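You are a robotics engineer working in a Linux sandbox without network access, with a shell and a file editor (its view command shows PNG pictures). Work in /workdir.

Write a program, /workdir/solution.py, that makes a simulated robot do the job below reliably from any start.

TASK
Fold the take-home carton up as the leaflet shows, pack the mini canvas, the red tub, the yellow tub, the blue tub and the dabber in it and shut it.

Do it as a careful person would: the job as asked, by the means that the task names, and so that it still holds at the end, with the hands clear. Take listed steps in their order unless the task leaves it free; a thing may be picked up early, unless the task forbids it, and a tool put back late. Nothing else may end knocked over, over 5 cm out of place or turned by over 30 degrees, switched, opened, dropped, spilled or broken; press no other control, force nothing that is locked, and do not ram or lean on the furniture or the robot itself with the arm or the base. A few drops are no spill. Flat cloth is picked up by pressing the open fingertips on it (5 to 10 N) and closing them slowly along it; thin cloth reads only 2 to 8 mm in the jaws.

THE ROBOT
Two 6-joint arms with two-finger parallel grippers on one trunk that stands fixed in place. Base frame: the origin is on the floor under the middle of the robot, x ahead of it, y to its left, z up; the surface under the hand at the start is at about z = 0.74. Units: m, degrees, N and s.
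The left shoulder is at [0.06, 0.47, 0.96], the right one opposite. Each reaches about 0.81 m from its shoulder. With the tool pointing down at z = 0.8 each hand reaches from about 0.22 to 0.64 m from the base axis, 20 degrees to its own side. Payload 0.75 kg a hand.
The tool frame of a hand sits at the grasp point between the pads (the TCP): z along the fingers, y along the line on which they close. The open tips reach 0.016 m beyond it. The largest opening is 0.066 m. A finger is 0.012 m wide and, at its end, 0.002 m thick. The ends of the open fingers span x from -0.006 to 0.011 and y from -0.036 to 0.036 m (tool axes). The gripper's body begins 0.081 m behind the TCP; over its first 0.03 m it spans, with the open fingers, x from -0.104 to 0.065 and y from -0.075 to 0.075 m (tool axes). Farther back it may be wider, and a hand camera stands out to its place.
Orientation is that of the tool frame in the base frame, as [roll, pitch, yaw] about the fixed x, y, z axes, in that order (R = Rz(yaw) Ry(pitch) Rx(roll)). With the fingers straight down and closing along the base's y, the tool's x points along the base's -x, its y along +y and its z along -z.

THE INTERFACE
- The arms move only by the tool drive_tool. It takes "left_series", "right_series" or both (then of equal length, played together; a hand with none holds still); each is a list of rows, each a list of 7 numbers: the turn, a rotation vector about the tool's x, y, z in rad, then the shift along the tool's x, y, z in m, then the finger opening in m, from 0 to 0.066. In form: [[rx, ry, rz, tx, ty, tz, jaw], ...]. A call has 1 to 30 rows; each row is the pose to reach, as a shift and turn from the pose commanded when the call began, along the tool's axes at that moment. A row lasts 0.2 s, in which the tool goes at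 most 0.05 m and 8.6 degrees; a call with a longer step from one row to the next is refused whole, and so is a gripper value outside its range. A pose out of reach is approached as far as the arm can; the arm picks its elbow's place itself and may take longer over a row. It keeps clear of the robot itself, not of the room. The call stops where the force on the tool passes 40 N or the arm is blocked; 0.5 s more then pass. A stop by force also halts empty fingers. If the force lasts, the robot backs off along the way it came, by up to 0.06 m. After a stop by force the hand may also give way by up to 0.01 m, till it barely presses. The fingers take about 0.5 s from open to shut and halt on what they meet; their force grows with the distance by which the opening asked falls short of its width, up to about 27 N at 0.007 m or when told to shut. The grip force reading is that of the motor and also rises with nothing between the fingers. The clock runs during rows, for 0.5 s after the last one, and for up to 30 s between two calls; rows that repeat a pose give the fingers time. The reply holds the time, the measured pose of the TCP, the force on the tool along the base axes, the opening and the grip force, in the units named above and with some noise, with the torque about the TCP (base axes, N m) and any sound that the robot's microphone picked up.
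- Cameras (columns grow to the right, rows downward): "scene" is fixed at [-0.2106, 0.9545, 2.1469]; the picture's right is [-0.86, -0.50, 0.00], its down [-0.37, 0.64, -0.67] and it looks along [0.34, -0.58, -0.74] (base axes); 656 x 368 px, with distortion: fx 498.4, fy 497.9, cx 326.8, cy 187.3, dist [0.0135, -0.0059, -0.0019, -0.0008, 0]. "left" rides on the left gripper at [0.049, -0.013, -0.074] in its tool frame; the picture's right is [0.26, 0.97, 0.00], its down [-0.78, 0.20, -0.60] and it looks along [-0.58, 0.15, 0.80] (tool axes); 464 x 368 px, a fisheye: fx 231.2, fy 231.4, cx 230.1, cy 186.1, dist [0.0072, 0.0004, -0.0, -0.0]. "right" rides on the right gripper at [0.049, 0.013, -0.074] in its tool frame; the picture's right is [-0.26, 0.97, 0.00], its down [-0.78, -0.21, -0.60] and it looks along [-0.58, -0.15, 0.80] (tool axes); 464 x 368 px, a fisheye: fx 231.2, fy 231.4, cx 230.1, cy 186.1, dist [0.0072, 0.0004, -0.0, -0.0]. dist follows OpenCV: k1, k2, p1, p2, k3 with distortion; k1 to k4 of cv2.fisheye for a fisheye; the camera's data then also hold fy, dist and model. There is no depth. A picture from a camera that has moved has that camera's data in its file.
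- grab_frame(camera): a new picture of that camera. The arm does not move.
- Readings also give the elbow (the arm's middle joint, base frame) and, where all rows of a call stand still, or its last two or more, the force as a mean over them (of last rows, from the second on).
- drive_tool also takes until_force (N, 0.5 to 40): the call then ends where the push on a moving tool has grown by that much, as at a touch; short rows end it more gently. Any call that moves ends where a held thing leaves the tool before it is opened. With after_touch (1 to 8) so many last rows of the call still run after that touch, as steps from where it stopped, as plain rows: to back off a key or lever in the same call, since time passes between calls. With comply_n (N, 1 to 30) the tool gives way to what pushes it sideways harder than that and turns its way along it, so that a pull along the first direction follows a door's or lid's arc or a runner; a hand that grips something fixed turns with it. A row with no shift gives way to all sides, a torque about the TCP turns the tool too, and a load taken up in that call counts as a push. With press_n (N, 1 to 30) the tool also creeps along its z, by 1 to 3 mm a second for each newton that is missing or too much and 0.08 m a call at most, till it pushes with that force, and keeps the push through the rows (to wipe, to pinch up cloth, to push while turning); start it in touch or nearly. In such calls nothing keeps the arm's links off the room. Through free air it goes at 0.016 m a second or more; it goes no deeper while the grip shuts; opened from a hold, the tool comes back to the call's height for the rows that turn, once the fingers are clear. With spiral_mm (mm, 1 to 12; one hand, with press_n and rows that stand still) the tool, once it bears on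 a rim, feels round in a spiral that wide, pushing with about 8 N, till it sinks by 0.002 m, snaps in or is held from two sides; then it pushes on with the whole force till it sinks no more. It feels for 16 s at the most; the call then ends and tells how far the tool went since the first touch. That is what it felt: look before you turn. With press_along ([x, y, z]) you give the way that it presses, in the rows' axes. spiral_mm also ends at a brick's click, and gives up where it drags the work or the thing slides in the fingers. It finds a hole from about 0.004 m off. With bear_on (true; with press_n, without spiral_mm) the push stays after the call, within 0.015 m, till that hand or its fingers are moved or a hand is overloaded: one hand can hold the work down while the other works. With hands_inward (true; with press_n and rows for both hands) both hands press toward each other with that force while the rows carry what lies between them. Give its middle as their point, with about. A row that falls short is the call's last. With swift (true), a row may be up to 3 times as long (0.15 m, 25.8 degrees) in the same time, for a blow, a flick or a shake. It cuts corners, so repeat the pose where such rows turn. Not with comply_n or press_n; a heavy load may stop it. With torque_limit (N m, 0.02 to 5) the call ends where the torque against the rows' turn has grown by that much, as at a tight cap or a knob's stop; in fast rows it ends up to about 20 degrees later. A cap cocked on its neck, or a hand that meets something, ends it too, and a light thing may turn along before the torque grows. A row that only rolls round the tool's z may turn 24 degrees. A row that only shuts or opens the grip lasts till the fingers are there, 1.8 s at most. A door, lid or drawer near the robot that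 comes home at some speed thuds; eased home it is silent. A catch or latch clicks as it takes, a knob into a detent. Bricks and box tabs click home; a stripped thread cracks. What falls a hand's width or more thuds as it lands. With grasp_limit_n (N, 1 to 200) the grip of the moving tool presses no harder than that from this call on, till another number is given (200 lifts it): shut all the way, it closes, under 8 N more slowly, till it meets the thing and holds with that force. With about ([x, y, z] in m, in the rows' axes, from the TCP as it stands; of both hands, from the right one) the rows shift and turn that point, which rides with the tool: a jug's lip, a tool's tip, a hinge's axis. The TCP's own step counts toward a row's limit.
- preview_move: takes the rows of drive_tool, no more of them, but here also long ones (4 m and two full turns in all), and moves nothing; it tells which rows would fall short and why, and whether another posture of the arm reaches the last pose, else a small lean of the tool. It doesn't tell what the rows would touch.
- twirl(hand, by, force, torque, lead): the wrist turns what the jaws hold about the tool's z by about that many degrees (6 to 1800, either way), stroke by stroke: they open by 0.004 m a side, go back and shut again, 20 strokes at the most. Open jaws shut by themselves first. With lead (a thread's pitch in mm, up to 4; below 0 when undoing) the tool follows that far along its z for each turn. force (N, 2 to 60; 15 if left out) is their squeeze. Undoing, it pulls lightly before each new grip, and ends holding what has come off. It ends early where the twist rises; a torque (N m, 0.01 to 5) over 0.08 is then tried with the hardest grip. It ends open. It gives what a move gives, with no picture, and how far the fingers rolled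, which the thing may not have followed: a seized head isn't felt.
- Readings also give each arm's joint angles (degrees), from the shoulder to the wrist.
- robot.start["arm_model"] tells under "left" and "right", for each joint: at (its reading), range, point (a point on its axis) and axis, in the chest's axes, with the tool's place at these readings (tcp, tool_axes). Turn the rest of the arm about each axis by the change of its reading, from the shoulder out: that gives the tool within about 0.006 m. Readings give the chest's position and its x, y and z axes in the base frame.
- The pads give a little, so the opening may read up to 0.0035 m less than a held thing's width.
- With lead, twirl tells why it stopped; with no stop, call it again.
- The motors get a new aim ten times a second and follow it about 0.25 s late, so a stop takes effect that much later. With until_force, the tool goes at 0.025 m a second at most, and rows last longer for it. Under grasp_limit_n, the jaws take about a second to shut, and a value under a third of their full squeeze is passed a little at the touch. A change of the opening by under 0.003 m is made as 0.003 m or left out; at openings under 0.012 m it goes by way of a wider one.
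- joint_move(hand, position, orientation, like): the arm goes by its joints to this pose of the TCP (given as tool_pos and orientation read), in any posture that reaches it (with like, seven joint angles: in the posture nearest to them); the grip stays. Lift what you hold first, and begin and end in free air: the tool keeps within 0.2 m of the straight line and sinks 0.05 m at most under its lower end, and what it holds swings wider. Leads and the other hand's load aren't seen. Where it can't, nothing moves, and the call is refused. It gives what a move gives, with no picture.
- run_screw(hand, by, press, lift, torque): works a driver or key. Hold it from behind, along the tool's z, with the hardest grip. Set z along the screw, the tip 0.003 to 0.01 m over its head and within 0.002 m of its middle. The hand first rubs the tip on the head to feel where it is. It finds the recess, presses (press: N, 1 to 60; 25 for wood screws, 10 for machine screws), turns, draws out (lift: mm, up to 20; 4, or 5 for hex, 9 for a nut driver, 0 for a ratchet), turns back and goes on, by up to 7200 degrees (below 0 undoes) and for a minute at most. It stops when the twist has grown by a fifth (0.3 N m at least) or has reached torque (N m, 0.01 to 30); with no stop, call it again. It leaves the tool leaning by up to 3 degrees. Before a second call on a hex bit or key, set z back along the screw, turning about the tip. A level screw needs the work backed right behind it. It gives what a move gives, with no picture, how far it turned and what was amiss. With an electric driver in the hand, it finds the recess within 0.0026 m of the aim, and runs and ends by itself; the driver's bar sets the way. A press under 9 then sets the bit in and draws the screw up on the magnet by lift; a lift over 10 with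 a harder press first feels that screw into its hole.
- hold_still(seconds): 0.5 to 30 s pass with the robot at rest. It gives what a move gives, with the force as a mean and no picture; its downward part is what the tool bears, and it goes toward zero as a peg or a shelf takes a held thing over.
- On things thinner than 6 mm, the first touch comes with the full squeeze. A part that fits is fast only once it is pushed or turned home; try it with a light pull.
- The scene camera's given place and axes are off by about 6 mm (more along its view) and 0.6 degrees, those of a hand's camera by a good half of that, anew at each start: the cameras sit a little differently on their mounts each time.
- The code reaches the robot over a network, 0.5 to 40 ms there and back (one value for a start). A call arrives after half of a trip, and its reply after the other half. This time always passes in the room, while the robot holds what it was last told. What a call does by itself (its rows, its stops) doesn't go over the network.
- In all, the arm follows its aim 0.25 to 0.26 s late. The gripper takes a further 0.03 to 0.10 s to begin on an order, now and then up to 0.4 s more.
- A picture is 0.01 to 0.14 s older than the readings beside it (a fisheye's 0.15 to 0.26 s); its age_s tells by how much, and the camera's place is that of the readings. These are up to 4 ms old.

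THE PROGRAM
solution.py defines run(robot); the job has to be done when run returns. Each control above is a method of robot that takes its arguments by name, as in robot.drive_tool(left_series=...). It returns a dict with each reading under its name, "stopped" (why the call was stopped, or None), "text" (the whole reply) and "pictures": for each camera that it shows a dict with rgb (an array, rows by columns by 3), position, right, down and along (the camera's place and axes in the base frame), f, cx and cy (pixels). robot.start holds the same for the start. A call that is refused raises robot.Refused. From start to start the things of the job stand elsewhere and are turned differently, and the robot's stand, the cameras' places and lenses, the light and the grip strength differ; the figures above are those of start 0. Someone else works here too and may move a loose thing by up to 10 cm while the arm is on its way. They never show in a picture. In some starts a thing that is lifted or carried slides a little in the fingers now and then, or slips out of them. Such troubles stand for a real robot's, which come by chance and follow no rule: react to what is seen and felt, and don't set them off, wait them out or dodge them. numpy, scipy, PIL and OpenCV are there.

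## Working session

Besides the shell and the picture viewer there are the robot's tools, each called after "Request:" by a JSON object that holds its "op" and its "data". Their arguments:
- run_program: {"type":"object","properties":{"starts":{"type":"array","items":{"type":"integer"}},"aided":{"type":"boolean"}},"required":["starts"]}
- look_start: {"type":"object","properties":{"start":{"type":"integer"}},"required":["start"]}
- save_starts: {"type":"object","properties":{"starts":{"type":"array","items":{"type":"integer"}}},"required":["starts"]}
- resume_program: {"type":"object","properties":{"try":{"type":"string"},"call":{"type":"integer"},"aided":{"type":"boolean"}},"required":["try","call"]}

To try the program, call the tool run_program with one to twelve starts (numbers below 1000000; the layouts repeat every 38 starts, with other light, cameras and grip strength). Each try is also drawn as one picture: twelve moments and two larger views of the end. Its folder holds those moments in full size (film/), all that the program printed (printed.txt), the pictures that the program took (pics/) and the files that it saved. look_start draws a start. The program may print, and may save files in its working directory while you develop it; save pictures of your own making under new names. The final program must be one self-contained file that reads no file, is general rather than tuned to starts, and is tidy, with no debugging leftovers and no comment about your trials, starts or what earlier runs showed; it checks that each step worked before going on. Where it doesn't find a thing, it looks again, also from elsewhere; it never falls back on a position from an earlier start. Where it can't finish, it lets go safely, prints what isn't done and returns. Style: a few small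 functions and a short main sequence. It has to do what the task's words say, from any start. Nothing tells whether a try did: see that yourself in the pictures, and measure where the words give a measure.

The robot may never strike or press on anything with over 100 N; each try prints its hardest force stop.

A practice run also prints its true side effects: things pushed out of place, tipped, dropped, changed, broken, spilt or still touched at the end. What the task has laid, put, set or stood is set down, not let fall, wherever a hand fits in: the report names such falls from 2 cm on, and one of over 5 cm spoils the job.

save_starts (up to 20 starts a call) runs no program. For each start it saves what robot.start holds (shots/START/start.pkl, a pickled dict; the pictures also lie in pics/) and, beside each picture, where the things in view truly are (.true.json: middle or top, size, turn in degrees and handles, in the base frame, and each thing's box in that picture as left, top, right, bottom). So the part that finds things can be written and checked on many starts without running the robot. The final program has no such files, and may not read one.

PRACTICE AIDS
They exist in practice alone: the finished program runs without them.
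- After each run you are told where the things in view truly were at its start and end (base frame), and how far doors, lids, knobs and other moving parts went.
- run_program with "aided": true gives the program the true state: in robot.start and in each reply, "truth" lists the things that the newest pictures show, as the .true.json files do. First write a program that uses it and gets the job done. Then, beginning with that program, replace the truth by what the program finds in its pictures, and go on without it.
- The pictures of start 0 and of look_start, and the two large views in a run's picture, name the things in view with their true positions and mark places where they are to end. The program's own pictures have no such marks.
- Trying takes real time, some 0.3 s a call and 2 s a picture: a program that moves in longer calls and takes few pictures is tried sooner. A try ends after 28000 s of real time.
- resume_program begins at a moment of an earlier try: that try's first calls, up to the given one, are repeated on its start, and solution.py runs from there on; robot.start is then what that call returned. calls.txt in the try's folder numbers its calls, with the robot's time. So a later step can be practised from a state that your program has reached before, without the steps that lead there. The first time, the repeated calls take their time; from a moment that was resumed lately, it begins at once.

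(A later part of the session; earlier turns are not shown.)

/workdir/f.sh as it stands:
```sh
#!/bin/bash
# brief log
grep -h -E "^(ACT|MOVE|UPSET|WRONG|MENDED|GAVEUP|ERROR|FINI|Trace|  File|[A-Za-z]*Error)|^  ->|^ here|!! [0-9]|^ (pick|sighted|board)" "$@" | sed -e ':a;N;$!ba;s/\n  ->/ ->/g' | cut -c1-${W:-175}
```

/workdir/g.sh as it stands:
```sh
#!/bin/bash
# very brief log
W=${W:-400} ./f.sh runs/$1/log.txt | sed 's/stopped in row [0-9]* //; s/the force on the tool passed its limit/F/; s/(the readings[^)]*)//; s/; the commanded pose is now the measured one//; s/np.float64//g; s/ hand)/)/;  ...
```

```bash
cd /workdir && ls && wc -l src/*.py && ./g.sh 071_start165 | head -150
```

```text
__pycache__
b.sh
dev
f.sh
final.py
g.sh
old
pics
r.sh
runs
scratch
seg.sh
shots
sim
solution.py
src
start0
    70 src/01_geo.py
    64 src/02_kin.py
    91 src/03_model.py
    92 src/04_view.py
   169 src/05_track.py
    92 src/06_find.py
   292 src/07_rig.py
   200 src/08_plan.py
   500 src/09_fold.py
   167 src/10_pack.py
   218 src/11_job.py
  1955 total
 here -3.9
back fold_back -3.9 -> 345 t=475 [.429 -.108] 4 top=89(81) inner=89(98) back=33(34) tipped tilt 33
wingR lift 4.5 -> 384 t=523 [0.43 -.103] 5 wingR=54(53) tipped tilt 32
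wingR lay 8.6 -> 406 t=549 [.431 -.103] 5 wingR=98(96) tilt 0
 here 0.0
MOVE haul [0.37 -.175] -1 -> 416 t=569 [ .371 -.174] -2 top=92(81) tilt 0
wingL lift 3.2 -> 455 t=616 [.374 -.175] -1 wingL=48(48) tilt 0
wingL lay 2.8 -> 476 t=644 [.376 -.175] -1 wingL=95(95) tilt 0
flap lift 5.9 -> 514 t=689 [.377 -.172] -1 lid=-4(-1) flap=51(48) tilt 0
flap lay 5.0 -> 533 t=714 [.378 -.171] -1 flap=68(67) tilt 0
mini canvas search 4
 sighted mini canvas -0.01 [0.71 .625 0.74 ] 90 true [.462, -.443, .754] -117.0
 sighted mini canvas 0.65 [.4575 -.4425 .746 ] -114 true [.462, -.443, .754] -117.0
 sighted red tub 0.47 [.3175 .4675 .746 ] 0 true [.326, .466, .756] -173.0
 sighted red tub -0.04 [.4375 -.4225 .746 ] 0 true [.326, .466, .756] -173.0
 sighted yellow tub 0.48 [.3275 .395 .746 ] 0 true [.335, .395, .756] -133.0
 sighted yellow tub 0.03 [.435 -.4475 .746 ] 0 true [.335, .395, .756] -133.0
 sighted blue tub 0.43 [0.34 .3225 .746 ] 0 true [.344, .323, .756] -93.0
 sighted blue tub -0.05 [.6525 -.5525 0.74 ] 0 true [.344, .323, .756] -93.0
 sighted dabber 0.15 [.2775 .2625 0.74 ] -168 true [.362, -.386, .754] -27.0
 sighted dabber 0.54 [0.36 -.385 .746] -30 true [.362, -.386, .754] -27.0 -> 536 t=716 [ .378 -.172] -1 top=90(81) inner=90(98) ti
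mini canvas pick 14.5
 pick mini canvas right lean 0 take 13.7 put 14.5
 sighted mini canvas 0.68 [.4595 -.4425 .746 ] -120 true [.462, -.443, .754] -117.0
 sighted mini canvas 0.67 [.4585 -.4425 .746 ] -114 true [.462, -.443, .754] -117.0 -> 544 t=727 [ .378 -.172] -1 top=90(81) tilt 
mini canvas place 4
 sighted mini canvas 0.71 [.3409 -.2113 .7428] -6 true [.346, -.214, .751] -6.0 -> 553 t=736 [ .382 -.172] -2 top=91(81) inner=91(
 here -43.2
MOVE haul [.385 -.085] 0 -> 563 t=749 [ .389 -.086] 0 top=90(81) inner=90(98) flap=72(67) tilt 0
red tub pick 8.9
 pick red tub left lean -27 take 13.1 put 11.6
 sighted red tub 0.58 [.3215 .4655 .746 ] 0 true [.326, .466, .756] -173.0
 sighted red tub 0.59 [.3205 .4655 .746 ] 0 true [.326, .466, .756] -173.0 -> 572 t=760 [ .389 -.086] 0 top=90(81) inner=90(98) ti
red tub place 4
 sighted red tub 0.56 [.3893 -.0729 .7428] 0 true [.393, -.072, .753] 15.0 -> 581 t=771 [ .388 -.088] -1 top=90(81) inner=90(98) t
yellow tub pick 12.4
 pick yellow tub left lean -15 take 13.8 put 13.9
 sighted yellow tub 0.59 [.3295 .395 .746 ] 0 true [.335, .395, .756] -133.0
 sighted yellow tub 0.57 [.3295 .395 .746 ] 0 true [.335, .395, .756] -133.0 -> 590 t=782 [ .388 -.088] -1 top=90(81) inner=90(98)
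yellow tub place 4
 sighted yellow tub 0.52 [.3477 -.0309 .7428] 0 true [.351, -0.03, .753] -124.0 -> 599 t=791 [ .388 -0.09 ] -1 top=90(81) inner=90
blue tub pick 4.2
 pick blue tub left lean -15 take 13.8 put 5.7
 sighted blue tub 0.56 [.338 .3245 .746 ] 0 true [.344, .323, .756] -93.0
 sighted blue tub 0.57 [.338 .3235 .746 ] 0 true [.344, .323, .756] -93.0 -> 608 t=801 [ .388 -0.09 ] -1 top=90(81) inner=90(98) t
blue tub place 4
 sighted blue tub 0.53 [.4285 -.0323 .7428] 0 true [.433, -.031, .753] -83.0 -> 617 t=811 [ .388 -0.09 ] -1 top=90(81) inner=90(98
dabber pick 13.8
 pick dabber right lean 0 take 14.7 put 13.8
 sighted dabber 0.64 [.354 -.385 .746] -30 true [.356, -.384, .754] -27.0
 sighted dabber 0.68 [.355 -.386 .746] -30 true [.356, -.384, .754] -27.0 -> 625 t=821 [ .388 -0.09 ] -1 top=90(81) inner=90(98) t
dabber place 4
 sighted dabber 0.63 [.4324 -.1184 .7428] -90 true [.439, -.115, .751] -92.0 -> 634 t=829 [ .388 -.089] -1 top=90(81) inner=90(98)
lid shut 12.6 -> 666 t=870 [.377 -.096] 3 top=90(82) inner=90(97) back=92(88) lid=87(94) flap=92(86) tilt 0
FINISHED
```

```bash
cd /workdir && cat src/08_plan.py src/09_fold.py
```

```text
# ---------------------------------------------------------------- Choosing how the hands stand

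LEANS = (-30, -18, -8, 8, 18, 30)
FRAIL = ('fearR', 'fearL', 'bearR', 'bearL', 'wingR', 'wingL')
OF_LID = ('lid', 'wingR', 'wingL', 'flap')


def as_worked(rig, name):
    """The carton as it lies for work at a crease. For those of the lid, the lid is held flat on the table."""
    return rig.belief.guessing(dict(tipped=True, lid=0), 0.2) if name in OF_LID else rig.belief


class Stance:
    """A hand astride a crease. Places are in mm: x outward from the crease, y along it, z up from the parent panel.
    The hand leans along the crease and tilts across it; side says which finger is the outer one."""

    def __init__(self, rig, hand, name, along, lean, tilt, side):
        self.rig, self.hand, self.name, self.along, self.lean, self.tilt, self.side = rig, hand, name, along, lean, tilt, side
        self.key, self.frame, self.score = (rig.doing, hand, name, lean, side), None, -np.inf

    def locate(self):
        parent, point, axis, _ = PANELS[self.name]
        out = np.cross(Z, axis)
        under = as_worked(self.rig, self.name).frames()[NAMES.index(parent)]
        self.frame = under @ pose(np.column_stack([out, -axis, Z]), point + abs(axis) * self.along / 1000 + Z * CARD / 2)

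    def look(self, **doubts):
        self.rig.check(self.hand, **doubts)
        self.locate()

    def enter(self, row):
        self.rig.enter({self.hand: row})

    def axes(self, tilt=0.):
        return rot(Y, -self.tilt - tilt) @ rot(X, self.lean) @ downward(self.side * X)

    def row(self, finger, x, z, gap, tilt=0., push=STILL, y=0., jaw=None):
        """Puts the inner (-1) or outer (1) fingertip, or their middle (0), at a place; tilt leans the wrist inward."""
        R = self.axes(tilt)
        corner = TIP + [-0.0049 * np.clip(R[2, 0] * 12, -1, 1), finger * self.side * gap / 2000, 0]
        return self.frame @ pose(R, np.array([x, y, z]) / 1000 - R @ corner), max(0, gap if jaw is None else jaw) / 1000, self.frame[:3, :3] @ push

    def bulge(self, finger, toward, depth):
        """How far the finger's last stretch stands out from its tip in a direction."""
        R = self.axes()
        foot = 3.7 - 4.9 * np.clip(R[2, 0] * 12, -1, 1)
        corners = [(x - foot, finger * self.side * y, -d) for d in (0, depth) for x in (-1.2 - .346 * d, 8.6 + .209 * d) for y in (.092 * d, 2.2 + .406 * d)]
        return (corners @ R.T @ toward).max()


def some(rows):
    return [rows[k] for k in sorted({round(k) for k in np.linspace(0, len(rows) - 1, 6)})]


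def ease(hand, rows):
    """A score for how far these rows keep the arm from its limits; it is good above 4 and doubtful below 0."""
    play = comfort(hand, [row[0] for row in rows])
    return min(15, play, 4 * play - 9)


def finger_room(rig, T, gap, card):
    """The least distance in mm from the fingers to the boards, the robot's stand and some points of the card."""
    tips, shanks = fingertips(T, gap), fingertips(shifted(T, -0.07 * T[:3, 2]), gap + 0.04)
    stand = self_room(np.vstack([tips, shanks]), np.array([0.006, 0.006, 0.03, 0.03]), ())
    return min(rig.off_boards(tips) - 6, stand, 1000 * norm(card[:, None] - apply(T, [-0.025 * Z, -0.045 * Z])).min(initial=1) - 15)


def choose(rig, hand, name, path, alongs, tilts=(0,), leans=LEANS, cost=0.12, beside=(), later=None, clear_of=(), laden=False):
    """The stance in which a path leaves the arm the most play, beside the other hand's rows and with the fingers clear of some panels.
    A laden hand takes the carton along. Early places and tilts, small leans and untried stances are preferred."""
    hurdles = as_worked(rig, name).guessing(later or {}).frames()
    card = as_worked(rig, name).points()[np.isin(EDGE_PANEL, [NAMES.index(panel) for panel in clear_of])]
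    commanded = [rig.as_commanded(other(hand), row) for row in beside]
    beside, best, bar = [balls(other(hand), row[0]) for row in beside], None, -np.inf
    for along, tilt, lean, side in itertools.product(alongs, tilts, sorted(leans, key=abs), (1, -1)):
        stance = Stance(rig, hand, name, along, lean, tilt, side)
        price, stale = cost * abs(lean) + min(2, 20 * cost) * tilts.index(tilt) + abs(along - alongs[0]) / 20, 2 * min(2, rig.tried[stance.key])
        if 15 - price - stale < bar:
            continue
        stance.locate()
        rows = path(stance)
        price += abs(solve(hand, rows[0][0]) - rig.arm[hand].q).max() / 100
        stance.score = ease(hand, rows) - price
        for row in some(rows):
            if stance.score - stale > bar:
                own, near = rig.as_commanded(hand, row), row[0] @ inv(rows[0][0]) @ hurdles if laden else hurdles
                room = min(rig.room(hand, row[0], near, beside), finger_room(rig, *row[:2], card), self_room(*own, commanded) + 8, self_room(*own, ()) + 1)
                stance.score = min(stance.score, room / 2 - price)
        if stance.score - stale > bar:
            best, bar = stance, stance.score - stale
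    return best


def approach(rig, places):
    """Brings the open hands over the first rows of their stances, by so many mm, and checks the carton from there."""
    rig.tried.update(stance.key for stance in places)
    print(' stances', *[f'{s.name} {s.hand[0]} along {s.along:.0f} lean {s.lean} tilt {s.tilt} side {s.side} score {s.score:.1f};' for s in places]) #dev
    rig.travel({stance.hand: rig.above(row[0], height) for stance, (row, height) in places.items()})
    rig.check(*(stance.hand for stance in places))
    for stance in places:
        stance.locate()


def bear(rig, hand, reading):
    """Presses down where a hand stands till the arm's force reading is about that."""
    arm = rig.arm[hand]
    for _ in range(4):
        force = max(2, norm(arm.push))
        more = np.clip(0.6 * (reading - norm(arm.force)), -3, min(7, 22 - force))
        if abs(more) < 1.5:
            break
        rig.drive({hand: [(None, arm.jaw, -(force + more) * Z)]})


def brace(row, force):
    """The holding hand's push against the working hand's row."""
    return -force * Z - 0.7 * row[2] * [1, 1, 0]


class Team:
    """One hand works at a crease while the shut fingertips of the other hold the carton down on the table.
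    hold gives a crease, places along it and a distance inside it for that hand."""

    def __init__(self, rig, hand, name, path, alongs, hold, hold_tilts=(0, 15, -15, 30, -30, 42, -42), later=None, **ranges):
        self.rig, self.hand, self.arm, self.force, self.reading = rig, hand, rig.arm[hand], 0., 0.
        self.inside = hold[2] if callable(hold[2]) else lambda stance: hold[2]

        def worker(beside): return choose(rig, hand, name, path, alongs, beside=beside, later=later, **ranges)

        def holder(rows, beside):
            push = brace(max(rows, key=lambda row: norm(row[2][:2])), 10)
            def spot(stance):
                T = stance.row(1, -self.inside(stance), 0, 0)[0]
                return [(T, 0, push)] + [(raised(T, rig.over_lid()), 0, STILL)] * (name in OF_LID)
            stance = choose(rig, other(hand), hold[0], spot, hold[1], hold_tilts, (-42, -30, -15, 0, 15, 30, 42), 0.03, beside, later, FRAIL)
            return stance, spot(stance)[:1]

        def worse(pair): return min(stance.score for stance in pair)

        alone, pairs = path(worker(())), []
        for beside in (some(alone), ()):
            if not pairs or worse(pairs[0]) < 4:
                first = worker(holder(alone, beside)[1])
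                second, spot = holder(path(first), some(path(first)))
                pairs.append((first if first.score > 5 else worker(spot), second))
        self.worker, self.holder = max(pairs, key=worse)
        self.score = min(self.worker.score, self.holder.score, 500 * (apply(self.held()[0], TIP)[0] - rig.near_edge - 0.006))

    def held(self, height=0., force=0.):
        return self.holder.row(1, -self.inside(self.holder), height, 0, push=-force * Z)

    def begin(self, row, height=40, reading=25):
        """Brings the working hand over its first row, presses the carton down and looks where that has left it.
        Pressing on a raised lid tips the carton onto its back, so the working hand waits for that."""
        rig, hand, tips = self.rig, self.holder.hand, self.worker.name in OF_LID
        approach(rig, {self.holder: (self.held(), rig.over_lid())} if tips else {self.worker: (row, height), self.holder: (self.held(), 65)})
        landing = [self.held(height) for height in (35, 15, 9, 5, 2)] + [self.held(0, force) for force in (1, 2.5, 4)]
        rig.drive({hand: landing}, jaws_first=True, grasp_limit_n=200)
        if (rig.tool(hand) - self.held()[0])[2, 3] > 0.009:
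            raise Upset('the holding hand has landed on an edge')
        if tips:
            rig.on_lid, rig.belief = hand, as_worked(rig, 'lid').guessing(dict(back=rig.angle('back')), 3)
            rig.travel({self.hand: rig.above(row[0], height)})
            rig.tried[self.worker.key] += 1
            s = self.worker #dev
            print(f' stances {s.name} {s.hand[0]} along {s.along:.0f} lean {s.lean} tilt {s.tilt} side {s.side} score {s.score:.1f};') #dev
        bear(rig, hand, reading)
        self.force, self.reading = norm(rig.arm[hand].push), reading
        self.worker.look(shift=0.006)

    def miss(self):
        """How far the working hand is short of its aim, in mm: outward as the real part, upward as the imaginary one."""
        x, _, z = (apply(self.rig.wanted(self.hand), TIP) - apply(self.rig.tool(self.hand), TIP)) @ self.worker.frame[:3, :3]
        return 1000 * complex(x, z)

    def skew(self):
        """By how much a push has to lean along the crease to aim at the holding hand, so that it does not turn the carton."""
        x, y, _ = (apply(self.rig.tool(self.holder.hand), TIP) - apply(self.rig.tool(self.hand), TIP)) @ self.worker.frame[:3, :3]
        return y / abs(x)

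    def shake_off(self):
        """Rocks the working hand and lifts it further, for as long as the card clings to its fingers."""
        for _ in range(4):
            if norm(self.arm.force) < 12 and abs(self.miss()) < 15:
                break
            T = self.rig.wanted(self.hand)
            rocked = [about(apply(T, TIP), self.worker.frame[:3, 0], angle) @ T for angle in (12, -12, 0)]
            self.work([(at, self.arm.jaw, STILL) for at in (*rocked, raised(T, 15))], tag='SHAKE')

    def work(self, rows, every=99, tag='', **options):
        """Drives the working hand under load, so many rows at a time, and braces the carton against it."""
        for k in range(0, len(rows), every):
            if k and norm(self.arm.force) < 22:
                self.arm.catch_up(0.7, 3)
            part = rows[k:k + every]
            braced = [(None, 0, brace(row, self.force)) for row in part]
            self.rig.drive({self.hand: part, self.holder.hand: braced}, **options)
            if tag: self.rig.state(f'{tag} /{self.force:.0f}', self.hand, self.holder.hand) #dev
            self.force = min(25, self.force + np.clip(0.5 * (self.reading - 2 - norm(self.rig.arm[self.holder.hand].force)), 0, 3))
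        self.arm.trim = np.zeros(6)
# ---------------------------------------------------------------- Folding
# Each action first plans and yields its score; only if it is taken further does it move the arms. Before it touches the
# carton it tells the rig which crease angles it may leave behind.

CREASE_MOMENT = 170.
OVERBEND = dict(sideR=149, sideL=145, front=141, wingR=172, wingL=172, flap=114)


def moment(angle, rest):
    """What it takes, in N mm, to hold a crease at an angle."""
    return CREASE_MOMENT * np.clip((angle - rest) / (14 + max(rest, 0) / 1.5), 0, 1)


def span(name):
    return SPAN[name.rstrip('LR')]


def expect(rig, name, *angles, **others):
    rig.outcomes = [{name: angle, **others} for angle in angles]


def moved(move, row, push=STILL):
    return move @ row[0], row[1], move[:3, :3] @ row[2] + push


def grip_row(st, radius, gap=0., clear=0.):
    """The fingers on both faces of a standing flap."""
    angle = st.rig.angle(st.name)
    p = (radius + clear) * way(angle)
    return st.row(0, p.real, p.imag - 1.4, gap, angle - 90)


def slide(rig, target):
    """Puts a fingertip into two opposite notches of the flat blank, and takes it over the table between them."""
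    notches = {'left': ('back', -104, 54.5, 8.5, 17), 'right': ('front', 94.6, 57.7, 13, 9)}

    def row(st, out, height, force=0., tilt=0.):
        _, along, seat, dx, dy = notches[st.hand]
        k = st.along / along
        return st.row(0, seat + out * dx, height, 0, tilt, -force * np.array([0.84, 0.54 * k, 1]), k * out * dy)

    def stance(hand, k, beside=()):
        def path(st): return [moved(m, row(st, 0.5, 0)) for m in (np.eye(4), target @ inv(rig.belief.carton()))]
        st = choose(rig, hand, notches[hand][0], path, [k * notches[hand][1]], (0, -12, -24, -34), (-30, -15, 0, 15, 30), 0.08, beside)
        before, after = (apply(T, TIP)[0] - rig.near_edge for T, _, _ in path(st))
        st.score -= 30 * (before < 0.01 and after > max(-0.01, before))
        return st, path(st)

    pairs = [(right, stance('left', k, rows)[0]) for k in (1, -1) for right, rows in [stance('right', k)]]
    both = max(pairs, key=lambda pair: min(st.score for st in pair))
    yield min(st.score for st in both) if max(rig.belief.angles().values()) < 25 else -np.inf
    approach(rig, {st: (row(st, 1, 0), 50) for st in both})
    rig.enter({st.hand: row(st, 1, 10) for st in both}, 0.003)
    rig.outcomes = [{}]
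    rig.drive({st.hand: [row(st, 1, -2.8, 0.5), row(st, 0.5, -2.8, 1.5), row(st, 0, -2.8, 2)] for st in both})
    move = target @ inv(rig.belief.carton())
    drag = {hand: unit((move @ rig.wanted(hand) - rig.wanted(hand))[:3, 3]) for hand in HANDS}
    rig.drive({st.hand: [moved(move, row(st, 0, -2.8, 2), drag[st.hand])] for st in both}, 0.012, 2.5)
    rig.belief = rig.belief.placed(target)
    rocking_free = [(0.25, -1), (0.7, 4), (0.7, 8, 0, 14), (0.7, 8, 0, -8), (0.7, 12, 0, 10), (0.7, 16)]
    rig.drive({st.hand: [moved(move, row(st, *at)) for at in rocking_free] for st in both}, turn=5)


def haul(rig, moves, after):
    """Takes the carton by a standing side through some moves, after which it should lie as another belief has it."""
    def path(st):
        over = [moved(move, grip_row(st, 26)) for move in moves()]
        return [grip_row(st, 26, 30)], [grip_row(st, 26)] * 2, over, [moved(moves()[-1], grip_row(st, 26, 30, clear)) for clear in (0, 40)]

    st = max((choose(rig, hand, name, lambda st: sum(path(st), []), [along], cost=0.05, laden=True) for name in ('sideL', 'sideR')
              if rig.angle(name) > 55 for hand, along in (('right', 20), ('left', 45))), key=lambda st: st.score)
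    yield st.score
    approach(rig, {st: (path(st)[0][0], 40)})
    first, grip, over, off = path(st)
    st.enter(first[0])
    rig.outcomes = [dict(tipped=True) if rig.belief.tipped else {}]
< truncated lines 277-437 >
...(wall, lip, 50, clear, tilt=first - 90) for clear in (64, 0)]
        bend = [at(angle, first - angle, down=4) for angle in np.linspace(wall, 8, 5)] + [at(7, angle - 7, down=5) for angle in np.linspace(first, end, 5)]
        return (around, [at(wall, lip, tilt=first - 90)] * 2, bend,
                [at(8, 0.7 * end, down=4)] + [at(32, 0.52 * end, *off) for off in ((0, 0), (44, 0), (44, 58))])

    st = max((choose(rig, hand, 'front', lambda st: sum(path(st), []), [0], (26, 18), (0, -8, 8, -18, 18)) for hand in HANDS), key=lambda st: st.score)
    yield st.score
    approach(rig, {st: (path(st)[0][0], 10)})
    (over, first), grip, bend, off = path(st)
    st.enter(over)
    st.enter(first)
    rig.outcomes = [dict(front=front, top=top, inner=inner) for front, top, inner in ((16, 52, 2), (16, 28, 2), (16, 75, 2), (38, 52, 2), (40, 5, 2))]
    rig.drive({st.hand: grip}, grasp_limit_n=14)
    rig.state('grip', st.hand) #dev
    rig.drive({st.hand: bend[:5]})
    rig.state('down', st.hand) #dev
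    rig.drive({st.hand: bend[5:]})
    rig.state('bend', st.hand) #dev
    rig.wait(3)
    rig.drive({st.hand: off})


def raised_row(row, mm):
    return raised(row[0], mm), *row[1:]


def lip_row(st, wall, lip, overlap, tilt, gap, inward=0., down=0., back=0.):
    """The inner fingertip on the outside of what hangs on a wall (the front's lip or the lid), by overlap short of its end.
    The outer one stands by gap behind the wall; with no gap the fingers are shut."""
    top, length = (SPAN['top'], SPAN['inner']) if st.name == 'front' else (0, SPAN['lid'])
    edge, slope = SPAN[st.name] * way(wall) + top * way(wall + lip / 2) + (length - 1.4j) * way(wall + lip), max(wall + lip, 112 + tilt)
    p = edge - min(overlap, (edge.imag - 2) / max(sind(slope), 0.01)) * way(slope) + back
    gap = 0 if gap is None else np.clip(gap + (1.4 + (p * way(-wall)).imag) / sind(wall - tilt), 0, 64)
    return st.row(-1, p.real, p.imag - 1.4, gap, tilt, np.array([-inward, 0, -down]))


# Arguments of lip_row: wall, lip, overlap, tilt, gap, inward, down.
RAISE = [(30, 20, 22, -45, None, 0.5, 0), (55, 12, 22, -45, None, 0.5, 0), (72, 10, 30, -48, None, 0.5, 0), (78, 10, 100, -50, None, 1, 0),
         (80, 10, 158, -50, None, 2, 0), (89, 10, 162, -50, None, 3, 0)]
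AJAR = 66
TRAY = dict.fromkeys(('sideL', 'sideR', 'fearL', 'fearR', 'front', 'top', 'inner'), 90)
CLOSED = dict.fromkeys(('bearL', 'bearR', 'back', 'lid', 'wingL', 'wingR', 'flap'), 90)


def wall_row(st, angle, load=1., back=0.):
    """The shut fingers behind the top of the front wall."""
    top, tilt = (SPAN['front'] - 1.4j) * way(angle), np.interp(angle, [20, 45], [-41, -46])
    p = top - min(11, top.imag - 2) * way(max(angle, 112 + tilt)) + back
    force = load * moment(angle, st.rig.angle('front')) / 42 * 1j * way(max(angle, 55))
    return st.row(-1, p.real, p.imag - 1.4, 0, tilt, np.array([force.real, 0, force.imag]))


def roll_row(st, wall, lip, gap=0, jam=0., press=0., load=1., back=0., nearer=0.):
    overlap, tilt, inward, down = (np.interp(wall + lip, [100, 148, 170, 197, 215], column)
                                   for column in ([19, 19, 21, 25, 17], [-44, -56, -42, -18, -6], [1, 3, 0, 0, 1], [0, 1.5, 4, 7, 6]))
    return lip_row(st, wall, lip, overlap + nearer, tilt, gap, load * max(jam, inward), load * down + press, back)


def roll_path(st, nearer=0.):
    """The inner finger turns the lip over and presses the ears down with it, which stands the sides up. The outer one jams them
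    with the wall, so that the lip can let the ears spring back. Then the inner one rolls the lip down and hooks its edge."""
    wall, lip = max(32, st.rig.angle('front')), st.rig.angle('top', 'inner')
    hook = [st.row(-1, -29.6, z, 31, push=np.array([-1, 0, -down]), jaw=30) for z, down in ((20, 6), (10, 6), (1, 4), (0, 3))]
    if lip > 135:
        return [st.row(-1, -38, z, 62) for z in (60, 28)], [], hook
    turn = [roll_row(st, wall, lip, 30, load=0, back=back) for back in (-12j * way(wall + lip), 0)]
    turn += [roll_row(st, angle, lip + more, gap) for angle, more, gap in ((58, 8, 26), (68, 14, 18), (76, 16, 9), (80, 19, 2)) if angle > wall]
    seat = [roll_row(st, angle, lip, 0, jam, press, nearer=nearer) for angle, lip, jam, press in
            ((82, 86, 0, 0), (83, 99, 0, 2), (84, 107, 0, 4), (87, 108, 2, 4), (90, 106, 8, 4), (90, 102, 9, 2))]
    seat += [roll_row(st, 90, lip, 0, jam) for lip, jam in ((84, 10), (64, 10), (64, 10), (80, 9), (95, 6), (112, 3))]
    return turn, seat, [roll_row(st, 90, 125)] + hook


def roll_front(rig):
    """Stands the front wall up, rolls it over the ears and squeezes it till its tabs click into their slots."""
    team = Team(rig, 'right', 'front', lambda st: sum(roll_path(st), []), [0], ('front', [0, -20, 20, -40, 40], 150), later=TRAY, leans=(-18, -8, 0, 8))
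    yield team.score
    st, arm = team.worker, team.arm
    def astride(z, gap, down=0.): return st.row(0, -3.4 if gap else -5.4, z, gap, push=-down * Z)

    def squeeze(jaw, tilt=0.):
        team.work([st.row(1, 1.4, 0, max(9.6, arm.gap * 1000 - 3), tilt, -2 * Z, jaw=jaw)] * 2, grasp_limit_n=200, tag=f'jaw {jaw:.1f} {tilt}')
        return arm.gap * 1000

    team.begin(roll_path(st)[0][0])
    for more in (0, 6):
        wall, lip = rig.angle('front'), dict(top=rig.angle('top'), inner=rig.angle('inner'))
        if wall < 32 - more / 2:
            rig.drive({st.hand: [raised_row(wall_row(st, wall, 0, 45), mm) for mm in (85, 30)]}, jaws_first=True, grasp_limit_n=200)
            st.enter(wall_row(st, wall, 0, 14))
            expect(rig, 'front', 16, 30, 44, **lip)
            team.work([wall_row(st, angle) for angle in (*steps(wall, 90 + more, 10), 90 + more)], 4, tag='wall')
            rig.wait(2.5)
            team.work([wall_row(st, 60, 0), wall_row(st, 45, 0, 15), raised_row(wall_row(st, 45, 0, 20), 50)])
            st.look(guesses=rig.outcomes, shift=0.005)
    (first, *turn), seat, hook = roll_path(st)
    st.enter(first)
    rig.outcomes = [dict(zip(('front', 'top', 'inner'), angles)) for angles in ((80, 78, 65), (60, 70, 28), (54, 60, 5), (35, 35, 2), (12, 25, 0))]
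    team.work(turn, 2, tag='over')
    if team.miss().imag < -14:
        raise Upset('a finger has landed on the front wall')
    for _ in range(3):
        team.work(seat, 2, tag='over')
        if team.miss().imag > -6 or not seat:
            break
        seat = roll_path(st, 9)[1]
    team.work(hook, 2, tag='over')
    team.work([st.row(1, 1.4, 0, jaw, push=-2 * Z) for jaw in (25, 20, 16)], tag='pinch')
    while arm.gap > 0.0091 and arm.jaw > 0.002:
        squeeze(arm.jaw * 1000 - 3.1)
    if 7 < min(squeeze(jaw) for jaw in min(8.6, arm.gap * 1000) + np.array([0.4, -2.8, 0.4])) < 10.5:
        rig.outcomes.append(TRAY)
        rig.tried['squeezed'] += 1
        for tilt, jaw in itertools.product((4, 8, -3, 6), (5, 9)):
            if not rig.locked:
                squeeze(jaw, tilt)
    team.work([astride(0, 14, 2), astride(0, 24, 2), astride(4, 24), astride(50, 30), astride(85, 66)], tag='up')
    if rig.locked:
        return
    st.look(guesses=rig.outcomes, shift=0.005)
    if rig.angle('front', 'top', 'inner') > 250:
        st.enter(astride(58, 0))
        team.work([astride(49, 0, 4)])
        bear(rig, st.hand, 30)
        team.work([astride(50, 0), astride(60, 0)])


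def fold_back(rig):
    """Holds the back wall down and swings the tray up against it, with the shut fingers on the front wall, so that no other crease
    can give way."""
    def path(st):
        def at(angle, push=0., up=0., clear=0.):
            p, force = (17j - 195 - clear) * way(-angle) - SPAN['back'], (push + 1j * up) * way(-angle)
            return st.row(0, p.real, p.imag - 1.4, 0, push=np.array([force.real, 0, force.imag]))
        start = max(0, rig.angle('back'))
        up = [at(start, push) for push in (0, 5, 9, 9)] + [at(angle, 9, moment(angle, start) / 195) for angle in steps(start, 93, 5)]
        return at(start, clear=14), up, [at(angle, 6) for angle in steps(88, 42, 6)] + [at(40, clear=clear) for clear in (0, 14, 35)]

    team = Team(rig, 'right', 'lid', lambda st: sum(path(st)[1:], []), [0], ('lid', [0], 12), (-30, -42, -20), dict(back=90), tilts=(45, 36), leans=(0, *LEANS))
    yield team.score
    team.begin(path(team.worker)[0])
    first, up, off = path(team.worker)
    team.worker.enter(first)
    expect(rig, 'back', 0, 12, 24, 46)
    rig.belief = rig.belief.guessing(dict(back=35))
    team.work(up, 6, tag='tray')
    rig.wait(3.5)
    team.work(off, tag='off')


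def lid_path(st):
    """The shut fingers get under the lid's end, slide down to its crease as it rises, and press the back wall against its ears."""
    wall, lid = st.rig.angle('back'), st.rig.angle('lid')
    behind_flap = 22 + SPAN['flap'] * max(0, cosd(wall + lid + st.rig.angle('flap')))
    rows = [lip_row(st, wall, lid, 22, -37, None, back=back) for back in (behind_flap, 0)]
    return rows + [lip_row(st, *row) for row in RAISE if row[0] + row[1] > wall + lid + 2]


def lid_row(st, lid, down=0., inward=0., clear=0., gap=64, wall=90):
    """The inner fingertip on the lid, and the outer one behind the back wall."""
    p = 46.6 * way(wall) + (np.interp(lid, [AJAR, 90], [54, 50]) - 1.4j) * way(wall + lid) + clear * (1 + 1j)
    return st.row(-1, p.real, p.imag, gap, np.interp(lid, [38, AJAR], [-45, -37]), np.array([-inward, 0, -down]))


def swing_path(st):
    """Brings the lid over till it is ajar, with the fingers astride its crease. Only a lid that already stands up leaves them room
    to be open from the start."""
    wall, lid = st.rig.angle('back'), max(38, st.rig.angle('lid'))
    if st.rig.angle('back', 'lid') > 84:
        rows = [lid_row(st, st.rig.angle('lid'), clear=24, wall=wall)]
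        rows += [lid_row(st, lid, inward - 1, inward, wall=angle) for angle, inward in np.linspace((wall, 1), (90, 3), 5)]
    else:
        rows = lid_path(st) + [lip_row(st, 90, lid - 8, 145, -46, None, 2.5, 1)] + [lid_row(st, lid, 2.5, 2, gap=gap) for gap in (0, 64)]
    return rows + [lid_row(st, angle, 3, 1.5) for angle in np.linspace(lid, AJAR, 4)[1:]]


def before_wall(st, x, z=38, gap=0):
    return st.row(1, x, z, gap, -45)


def on_lid(st, z, down=0.):
    return st.row(1, -30, z, 0, -34, -down * Z)


def watching(st):
    """A row from which the hand's camera sees the whole front of the carton."""
    T, jaw, push = before_wall(st, 70, 90, 66)
    return shifted(T, 0.05 * T[:3, 0]), jaw, push


def tuck_row(st, lid, flap, radius=30, push=0., down=0.):
    """The back of the shut fingers on the outside of the lid's flap."""
    p = SPAN['lid'] * way(90 - lid) - 193 + 46.6j + (radius + 3.5j) * way(90 - lid - flap)
    return st.row(1, p.real, p.imag, 0, -34, np.array([-push, 0, -down]))


def tuck(rig, front, back):
    """The right hand presses the flap in and takes it down behind the front wall, while the left one backs the carton."""
    lid, rest = rig.angle('back', 'lid') - 90, rig.angle('flap')
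    front.enter(tuck_row(front, lid, rest - 22, 32))
    rig.state('first', 'right', 'left') #dev
    rig.drive({'right': [tuck_row(front, lid, *at) for at in ((rest, 32), (85, 37, 2.5), (102, 41, 4))]}, 0.012)
    rig.state('tuck', 'right', 'left', both=1) #dev
    for part in ([(max(lid, 73), 114, 36, 7, 0.5)], [(78, 112, 32, 7.5, 1), (81, 109, 30, 7.5, 2), (82, 108, 30, 6, 3)]):
        rig.arm['right'].catch_up(0.5, 1)
        rig.drive({'right': [tuck_row(front, *at) for at in part], 'left': [lid_row(back, AJAR + at[0] - lid, 3 + at[4], at[3]) for at in part]}, 0.012)
        rig.state('tuck', 'right', 'left', both=1) #dev
        if (rig.tool('right') - rig.wanted('right'))[2, 3] > 0.009:
            raise Upset('the flap has met the top of the front wall')
        rig.arm['left'].catch_up(0.5, 1)
    rig.outcomes += [CLOSED, dict(back=88, lid=82, flap=rest)]
    rig.drive({'right': [tuck_row(front, 82, 104, 30, 3, 3)] * 2, 'left': [lid_row(back, 86, 9, 3)] * 2})
    rig.state('tuck', 'right', 'left', both=1) #dev
    rig.drive({'right': [before_wall(front, -7, 52), before_wall(front, 10, 62), watching(front)], 'left': [lid_row(back, 84, 5, push) for push in (3, 1, 0)]})
    rig.state('in', 'right', 'left') #dev


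def shut(rig, _):
    """The left hand swings the lid over, while the right one backs the carton; the flap is tucked in, and the lid pressed home.
    The flap springs against the front wall, and that keeps the lid shut."""
    def look(*guesses):
        rig.belief = rig.belief.guessing(dict(back=89), 1).guessing(dict(flap=rest), 3)
        rig.check(*HANDS, guesses=guesses, shift=0.004)
        for st in (front, back):
            st.locate()

    leans = (0, -8, 8, -18, 18)
    front = choose(rig, 'right', 'front', lambda st: [before_wall(st, 2), watching(st), tuck_row(st, AJAR, 50), tuck_row(st, 83, 108, push=9)], [0], leans=leans)
    back = choose(rig, 'left', 'back', lambda st: swing_path(st) + [lid_row(st, 90, 10)], [0], leans=leans, later=CLOSED)
    yield min(front.score, back.score)
    approach(rig, {front: (before_wall(front, 16), 40), back: (swing_path(back)[0], 50)})
    (first, *rows), rest, tucked = swing_path(back), rig.angle('flap'), rig.angle('back', 'lid') > 160
    rig.enter({'right': before_wall(front, 16), 'left': first})
    front.enter(before_wall(front, 2.5))
    rig.outcomes = [dict(back=wall, lid=lid, flap=rest) for wall, lid in ((72, 70), (52, 52), (48, 35), (44, 12))]
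    for k in range(0, len(rows), 3):
        rig.drive({'left': rows[k:k + 3]})
        rig.state('swing', 'left', 'right') #dev
        if (rig.tool('left') - rig.wanted('left'))[2, 3] > 0.012:
            rig.drive({'left': [lid_row(back, 40, clear=clear) for clear in (0, 10, 40)]})
            raise Upset('the lid is blocked')
        rig.arm['left'].catch_up(0.4, 1)
    rig.drive({'right': [before_wall(front, 25)]})
    for _ in range(2):
        rig.drive({'right': [watching(front)] * 2, 'left': [lid_row(back, AJAR, down) for down in (3.5, 0.5)]})
        look(*(dict(lid=AJAR + more) for more in (-14, -7, 0, 7, 15)))
        if rig.angle('lid') > 57:
            break
        rig.arm['left'].catch_up(0.5, 1)
    mark(rig, 'ajar') #dev
    if 48 < rig.angle('lid') < 77:
        tuck(rig, front, back)
        look(dict(lid=85, flap=92), dict(lid=77, flap=85), dict(lid=80, flap=50))
        tucked = True
    if tucked and (rig.angle('lid', 'flap') > 160 or rig.angle('back', 'lid') > 174):
        rig.drive({'left': [lid_row(back, 90, 6)], 'right': [on_lid(front, 85)]})
        rig.drive({'left': [lid_row(back, 90, 8)] * 3, 'right': [on_lid(front, *at) for at in ((58, 0), (46, 2), (44, 6))]}, 0.012)
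        rig.state('home', 'left', 'right', both=1) #dev
        rig.wait(5)
        rig.drive({'right': [on_lid(front, 47), on_lid(front, 70), watching(front)]})
    rig.drive({'left': [lid_row(back, min(88, rig.angle('lid')), clear=clear) for clear in (3, 15, 45)]})
    rig.state('off', 'left') #dev
```

```bash
cd /workdir && sed -n 55,245p src/09_fold.py
```

```text
    rig.drive({st.hand: [row(st, 1, -2.8, 0.5), row(st, 0.5, -2.8, 1.5), row(st, 0, -2.8, 2)] for st in both})
    move = target @ inv(rig.belief.carton())
    drag = {hand: unit((move @ rig.wanted(hand) - rig.wanted(hand))[:3, 3]) for hand in HANDS}
    rig.drive({st.hand: [moved(move, row(st, 0, -2.8, 2), drag[st.hand])] for st in both}, 0.012, 2.5)
    rig.belief = rig.belief.placed(target)
    rocking_free = [(0.25, -1), (0.7, 4), (0.7, 8, 0, 14), (0.7, 8, 0, -8), (0.7, 12, 0, 10), (0.7, 16)]
    rig.drive({st.hand: [moved(move, row(st, *at)) for at in rocking_free] for st in both}, turn=5)


def haul(rig, moves, after):
    """Takes the carton by a standing side through some moves, after which it should lie as another belief has it."""
    def path(st):
        over = [moved(move, grip_row(st, 26)) for move in moves()]
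        return [grip_row(st, 26, 30)], [grip_row(st, 26)] * 2, over, [moved(moves()[-1], grip_row(st, 26, 30, clear)) for clear in (0, 40)]

    st = max((choose(rig, hand, name, lambda st: sum(path(st), []), [along], cost=0.05, laden=True) for name in ('sideL', 'sideR')
              if rig.angle(name) > 55 for hand, along in (('right', 20), ('left', 45))), key=lambda st: st.score)
    yield st.score
    approach(rig, {st: (path(st)[0][0], 40)})
    first, grip, over, off = path(st)
    st.enter(first[0])
    rig.outcomes = [dict(tipped=True) if rig.belief.tipped else {}]
    rig.drive({st.hand: grip}, grasp_limit_n=16)
    rig.drive({st.hand: over}, 0.015, 3)
    rig.belief = after()
    rig.drive({st.hand: off})


def carry(rig, target):
    """Draws the carton over the table."""
    def moves():
        move = target @ inv(rig.belief.carton())
        return raised(np.eye(4), 3), raised(move, 3), move

    return haul(rig, moves, lambda: rig.belief.placed(target))


def set_on_base(rig):
    """Rocks a carton that has stayed tipped back onto its base."""
    def moves():
        carton = rig.belief.carton()
        return [carton @ about(*PANELS['back'][1:3], angle) @ inv(carton) for angle in steps(0, rig.angle('back'), 10)]

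    return haul(rig, moves, lambda: rig.belief.jostled(0.008).guessing(dict(tipped=False)))


def free_edge(rig, name):
    """How far a flap's free edge is from its crease, and at what angle. The front wall's is that of its lip."""
    parts = ('front', 'top', 'inner') if name == 'front' else (name,)
    edge = sum(span(part) * way(rig.angle(*parts[:k + 1])) for k, part in enumerate(parts))
    return abs(edge), np.angle(edge, deg=True)


def edge_row(st, angle, overlap=0., inward=0., up=0., down=0., back=0., lift=0., lag=0., skew=0.):
    """The outer finger against a flap's cut edge, with the tip by overlap below it. inward and up push in the axes of the flap,
    which is short of its angle by lag."""
    edge = (free_edge(st.rig, st.name)[0] - 1.4j) * way(max(0, angle))
    push = (-inward + 1j * up) * way(angle - lag) - 1j * down
    x = edge.real + back + overlap * np.tan(np.radians(max(-12, angle - 90)))
    return st.row(1, x, edge.imag - 1.4 - overlap + lift, 62, push=np.array([push.real, -skew * push.real, push.imag]))


def swing_up(team, name, top, strength):
    """Sets the fingertip against a flap's edge, as far under it as the table allows, and takes it up. The soft arm lags behind,
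    so it lifts the harder the more it lags. Tells whether the edge has stayed on the finger."""
    st, (length, start) = team.worker, np.maximum(free_edge(team.rig, name), 0)
    height = length * sind(start)

    def at(angle, inward=1., up=0., **place):
        inward *= strength * np.interp(angle, [8, 25, 45, 70, 90], [10, 8, 5.5, 2, 0] if top > 45 else [11, 11, 10, 9, 9]) * (48 / length) ** 0.5
        return edge_row(st, angle, np.interp(angle, [48, 85], [min(13, height), 13]), inward, up + moment(angle, start) / length, skew=team.skew(), **place)

    st.enter(at(start, 0, back=5, lift=4))
    down = 3.5 * (height < 8)
    team.work([at(start, 0, down=share * down, back=back) for share, back in ((0.5, 4), (1, 3))])
    team.work([at(start, inward, down=down, back=back) for inward, back in ((0, -1), (0.7, 0), (1, 0), (1, 0))], tag='edge')
    slowly = (0.3, 0.6, 1, 1.4, 1.9, 2.5, 3.3, 4.5, 6, 8, 11, 14, 17) if top < 45 else (0.5, 1.5, 3, 5, 8) if down else (1, 4, 8)
    team.work([at(start, down=share * down) for share in (0.65, 0.3, 0) if down] + [at(start + more) for more in slowly], tag='up')
    angle, up, astray = start + slowly[-1], 0., 21 if down else max(21, 0.4 * length)
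    for _ in range(12):
        miss = team.miss() / way(angle)
        if angle >= top and miss.imag < 5 or miss.real > astray:
            break
        up, lag = np.clip(up + 0.2 * miss.imag, -2, 4), np.clip(np.degrees(miss.imag / length), 0, 25)
        *_, angle = angles = np.linspace(angle, min(top, angle + np.clip(17 - 0.7 * lag, 3, 20)), 4 if top > 45 else 6)[1:]
        team.work([at(angle, up=up, lag=lag) for angle in angles], tag=f'up {angle:.0f} {up:.1f} {lag:.0f}')
    return miss.real <= astray


def lift(rig, name, hand, alongs, hold):
    """Stands a flap up with a fingertip. A flat one is first raised by friction on its cut edge, so that it stays off the table."""
    team = Team(rig, hand, name, lambda st: [edge_row(st, angle, angle / 8, 6 * cosd(angle)) for angle in (0, 45, 98)], alongs, hold,
                tilts=(-7,), leans=(-16, -8, 0, 8, 16), cost=0.6)
    yield min(team.score, next(lay(rig, name, hand, alongs, hold))) if name == 'sideR' else team.score
    st = team.worker
    team.begin(edge_row(st, 0, back=5, lift=5), reading=28)
    for strength in (1, 1.1, 1.2):
        st.enter(edge_row(st, 0, back=8, lift=7))
        st.look(guesses=rig.outcomes or [{}], shift=0.01 if rig.outcomes else 0.004)
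        length, start = free_edge(rig, name)
        top = 98 if length * sind(start) > 3.5 else 42
        expect(rig, name, max(start, 1), 10, 20, *[32, 45, 58] * (top > 45))
        if swing_up(team, name, top, strength * (1, 1.05, 0.85)[rig.tried['lift'] % 3]) and top > 45:
            rig.wait(1.5)
            return team.work([st.row(1, 12, length - 6, 62), st.row(1, length / 2, length + 14, 62), st.row(1, length + 8, length + 10, 62)])
        team.work([edge_row(st, 30, 0, 5), edge_row(st, 22, back=5), edge_row(st, 18, back=16)])


def lay(rig, name, hand, alongs, hold):
    """Presses a raised flap over with the back of the shut fingers, so far that it springs back to where it is wanted."""
    length, top = span(name), OVERBEND[name] + 3 * (name == 'flap') * min(3, rig.tried['lay'])

    def path(st, start):
        def at(angle, load=1., back=0., lift=0.):
            tilt = np.clip((angle - 80) / 2, max(st.tilt, -12), 18)
            face = max(angle, 112 + tilt)
            p = (length - 1.4j) * way(angle) - np.interp(angle, [90, 130], [17, 9]) * way(face) + 2.2 * sind(face)
            force = load * moment(angle, start) / length / cosd(face - angle) * np.interp(angle, [125, 135], [1, 1.25])
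            return st.row(-1, p.real + back, p.imag - 1.4 + lift, 0, tilt - st.tilt, force * np.array([-sind(face), 0, cosd(face)]))
        return at(start, 0, 8), [at(angle) for angle in (*steps(start, top, 11), top)], [at(0.8 * top, 0.4), at(0.58 * top, 0), at(0.52 * top, 0, 6, 25)]

    team = Team(rig, hand, name, lambda st: path(st, 50)[1], alongs, hold, tilts=(-10, 0))
    yield team.score
    team.begin(path(team.worker, rig.angle(name))[0])
    first, over, back = path(team.worker, rig.angle(name))
    team.worker.enter(first)
    ears = {ear + name[-1]: -13 for ear in ('fear', 'bear') if name.startswith('side')}
    expect(rig, name, 8, 45, 63, 83, 96, **ears)
    team.work(over, 4, tag='lay')
    rig.wait(1 if name.startswith('wing') and not rig.tried['lay'] else 3.5)
    team.work(back, tag='off')
    team.shake_off()


def fold_ear(rig, name, hand, height=21):
    """The inner finger walks an ear round its crease. A back ear is then squeezed against its side wall, to clear the back wall's way;
    a front ear is left to spring against the front wall."""
    side, squeezes = 'side' + name[-1], 4 * (name.startswith('bear') or rig.tried['fold_ear'] > 1 and rig.angle(name) > 30)
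    along = 93.3 if name.startswith('bear') else -93.3
    on = Y * np.sign(along) * (1 if name[-1] == 'R' else -1)

    def path(st):
        wall, start = rig.angle(side), rig.angle(name)
        up, out = np.array([cosd(wall), 0, sind(wall)]), np.array([sind(wall), 0, -cosd(wall)])

        def at(angle, load=1., lift=0.):
            radius, face = np.interp(angle, [0, 70, 130], [47, 39, 37]), cosd(angle) * out + sind(angle) * on
            p = (height + lift) * up + radius * (cosd(angle) * on - sind(angle) * out) + face * (1.4 + st.bulge(-1, -face, 44 - height))
            force = -load * 0.3 * moment(angle, start) / radius * (face if angle < 95 else 1.3 * on)
            return st.row(-1, p[0], p[2] - 1.4, np.clip(4 - p @ out + np.interp(angle, [70, 110], [15, 0]), 12, 66), push=force, y=p[1])

        inside = height * up - 5 * out
        pinch = [st.row(-1, inside[0], inside[2] - 1.4, 7, y=-31 * on[1], jaw=0)] * 2 if squeezes else []
        return [at(start - 14, 0)] + [at(angle) for angle in steps(start, 135, 13)], pinch, [at(135, 0.7), at(110, 0.3), at(68, 0), at(62, 0, 35)]

    def prop(st): return 1.4 + st.bulge(1, X, 46 / cosd(st.lean)) - 47 * cosd(84)

    team = Team(rig, hand, side, lambda st: sum(path(st)[:2], []), [along], (side, [-k * along for k in (0.6, 0.35, 0.8)], prop), (0, -15, 12),
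                tilts=(-15, -8, 0), leans=(-42, *LEANS, 42))
    yield team.score
    team.begin(path(team.worker)[0][0])
    around, pinch, back = path(team.worker)
    team.worker.enter(around[0])
    rig.state('enter', hand) #dev
    expect(rig, name, -8, 20, 45, 68, 88, **{side: rig.angle(side)})
    team.work(around[1:], 6, tag=name)
    for _ in range(squeezes):
        team.work(pinch, grasp_limit_n=16, tag='pinch')
        if team.arm.gap < 0.002 or team.arm.grip > 12:
            break
    rig.wait(1.5)
    team.work(back)


def crease_lip(rig):
    """Takes the lip of the half raised front wall by its faces, pushes the wall down on the table by it and bends it over."""
    def path(st):
        def at(wall, lip, gap=0., clear=0., down=0., tilt=None):
            p = (SPAN['front'] - 2) * way(wall) + clear * way(wall + lip)
            return st.row(0, p.real, p.imag - 1.4, gap, (wall + lip - 90 if tilt is None else tilt) - st.tilt, -down * Z)
        wall, lip, end = rig.angle('front'), rig.angle('top', 'inner'), st.tilt + 90
        first = max(wall + lip, 60)
        around = [at(wall, lip, 50, clear, tilt=first - 90) for clear in (64, 0)]
        bend = [at(angle, first - angle, down=4) for angle in np.linspace(wall, 8, 5)] + [at(7, angle - 7, down=5) for angle in np.linspace(first, end, 5)]
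        return (around, [at(wall, lip, tilt=first - 90)] * 2, bend,
                [at(8, 0.7 * end, down=4)] + [at(32, 0.52 * end, *off) for off in ((0, 0), (44, 0), (44, 58))])

    st = max((choose(rig, hand, 'front', lambda st: sum(path(st), []), [0], (26, 18), (0, -8, 8, -18, 18)) for hand in HANDS), key=lambda st: st.score)
    yield st.score
    approach(rig, {st: (path(st)[0][0], 10)})
    (over, first), grip, bend, off = path(st)
```

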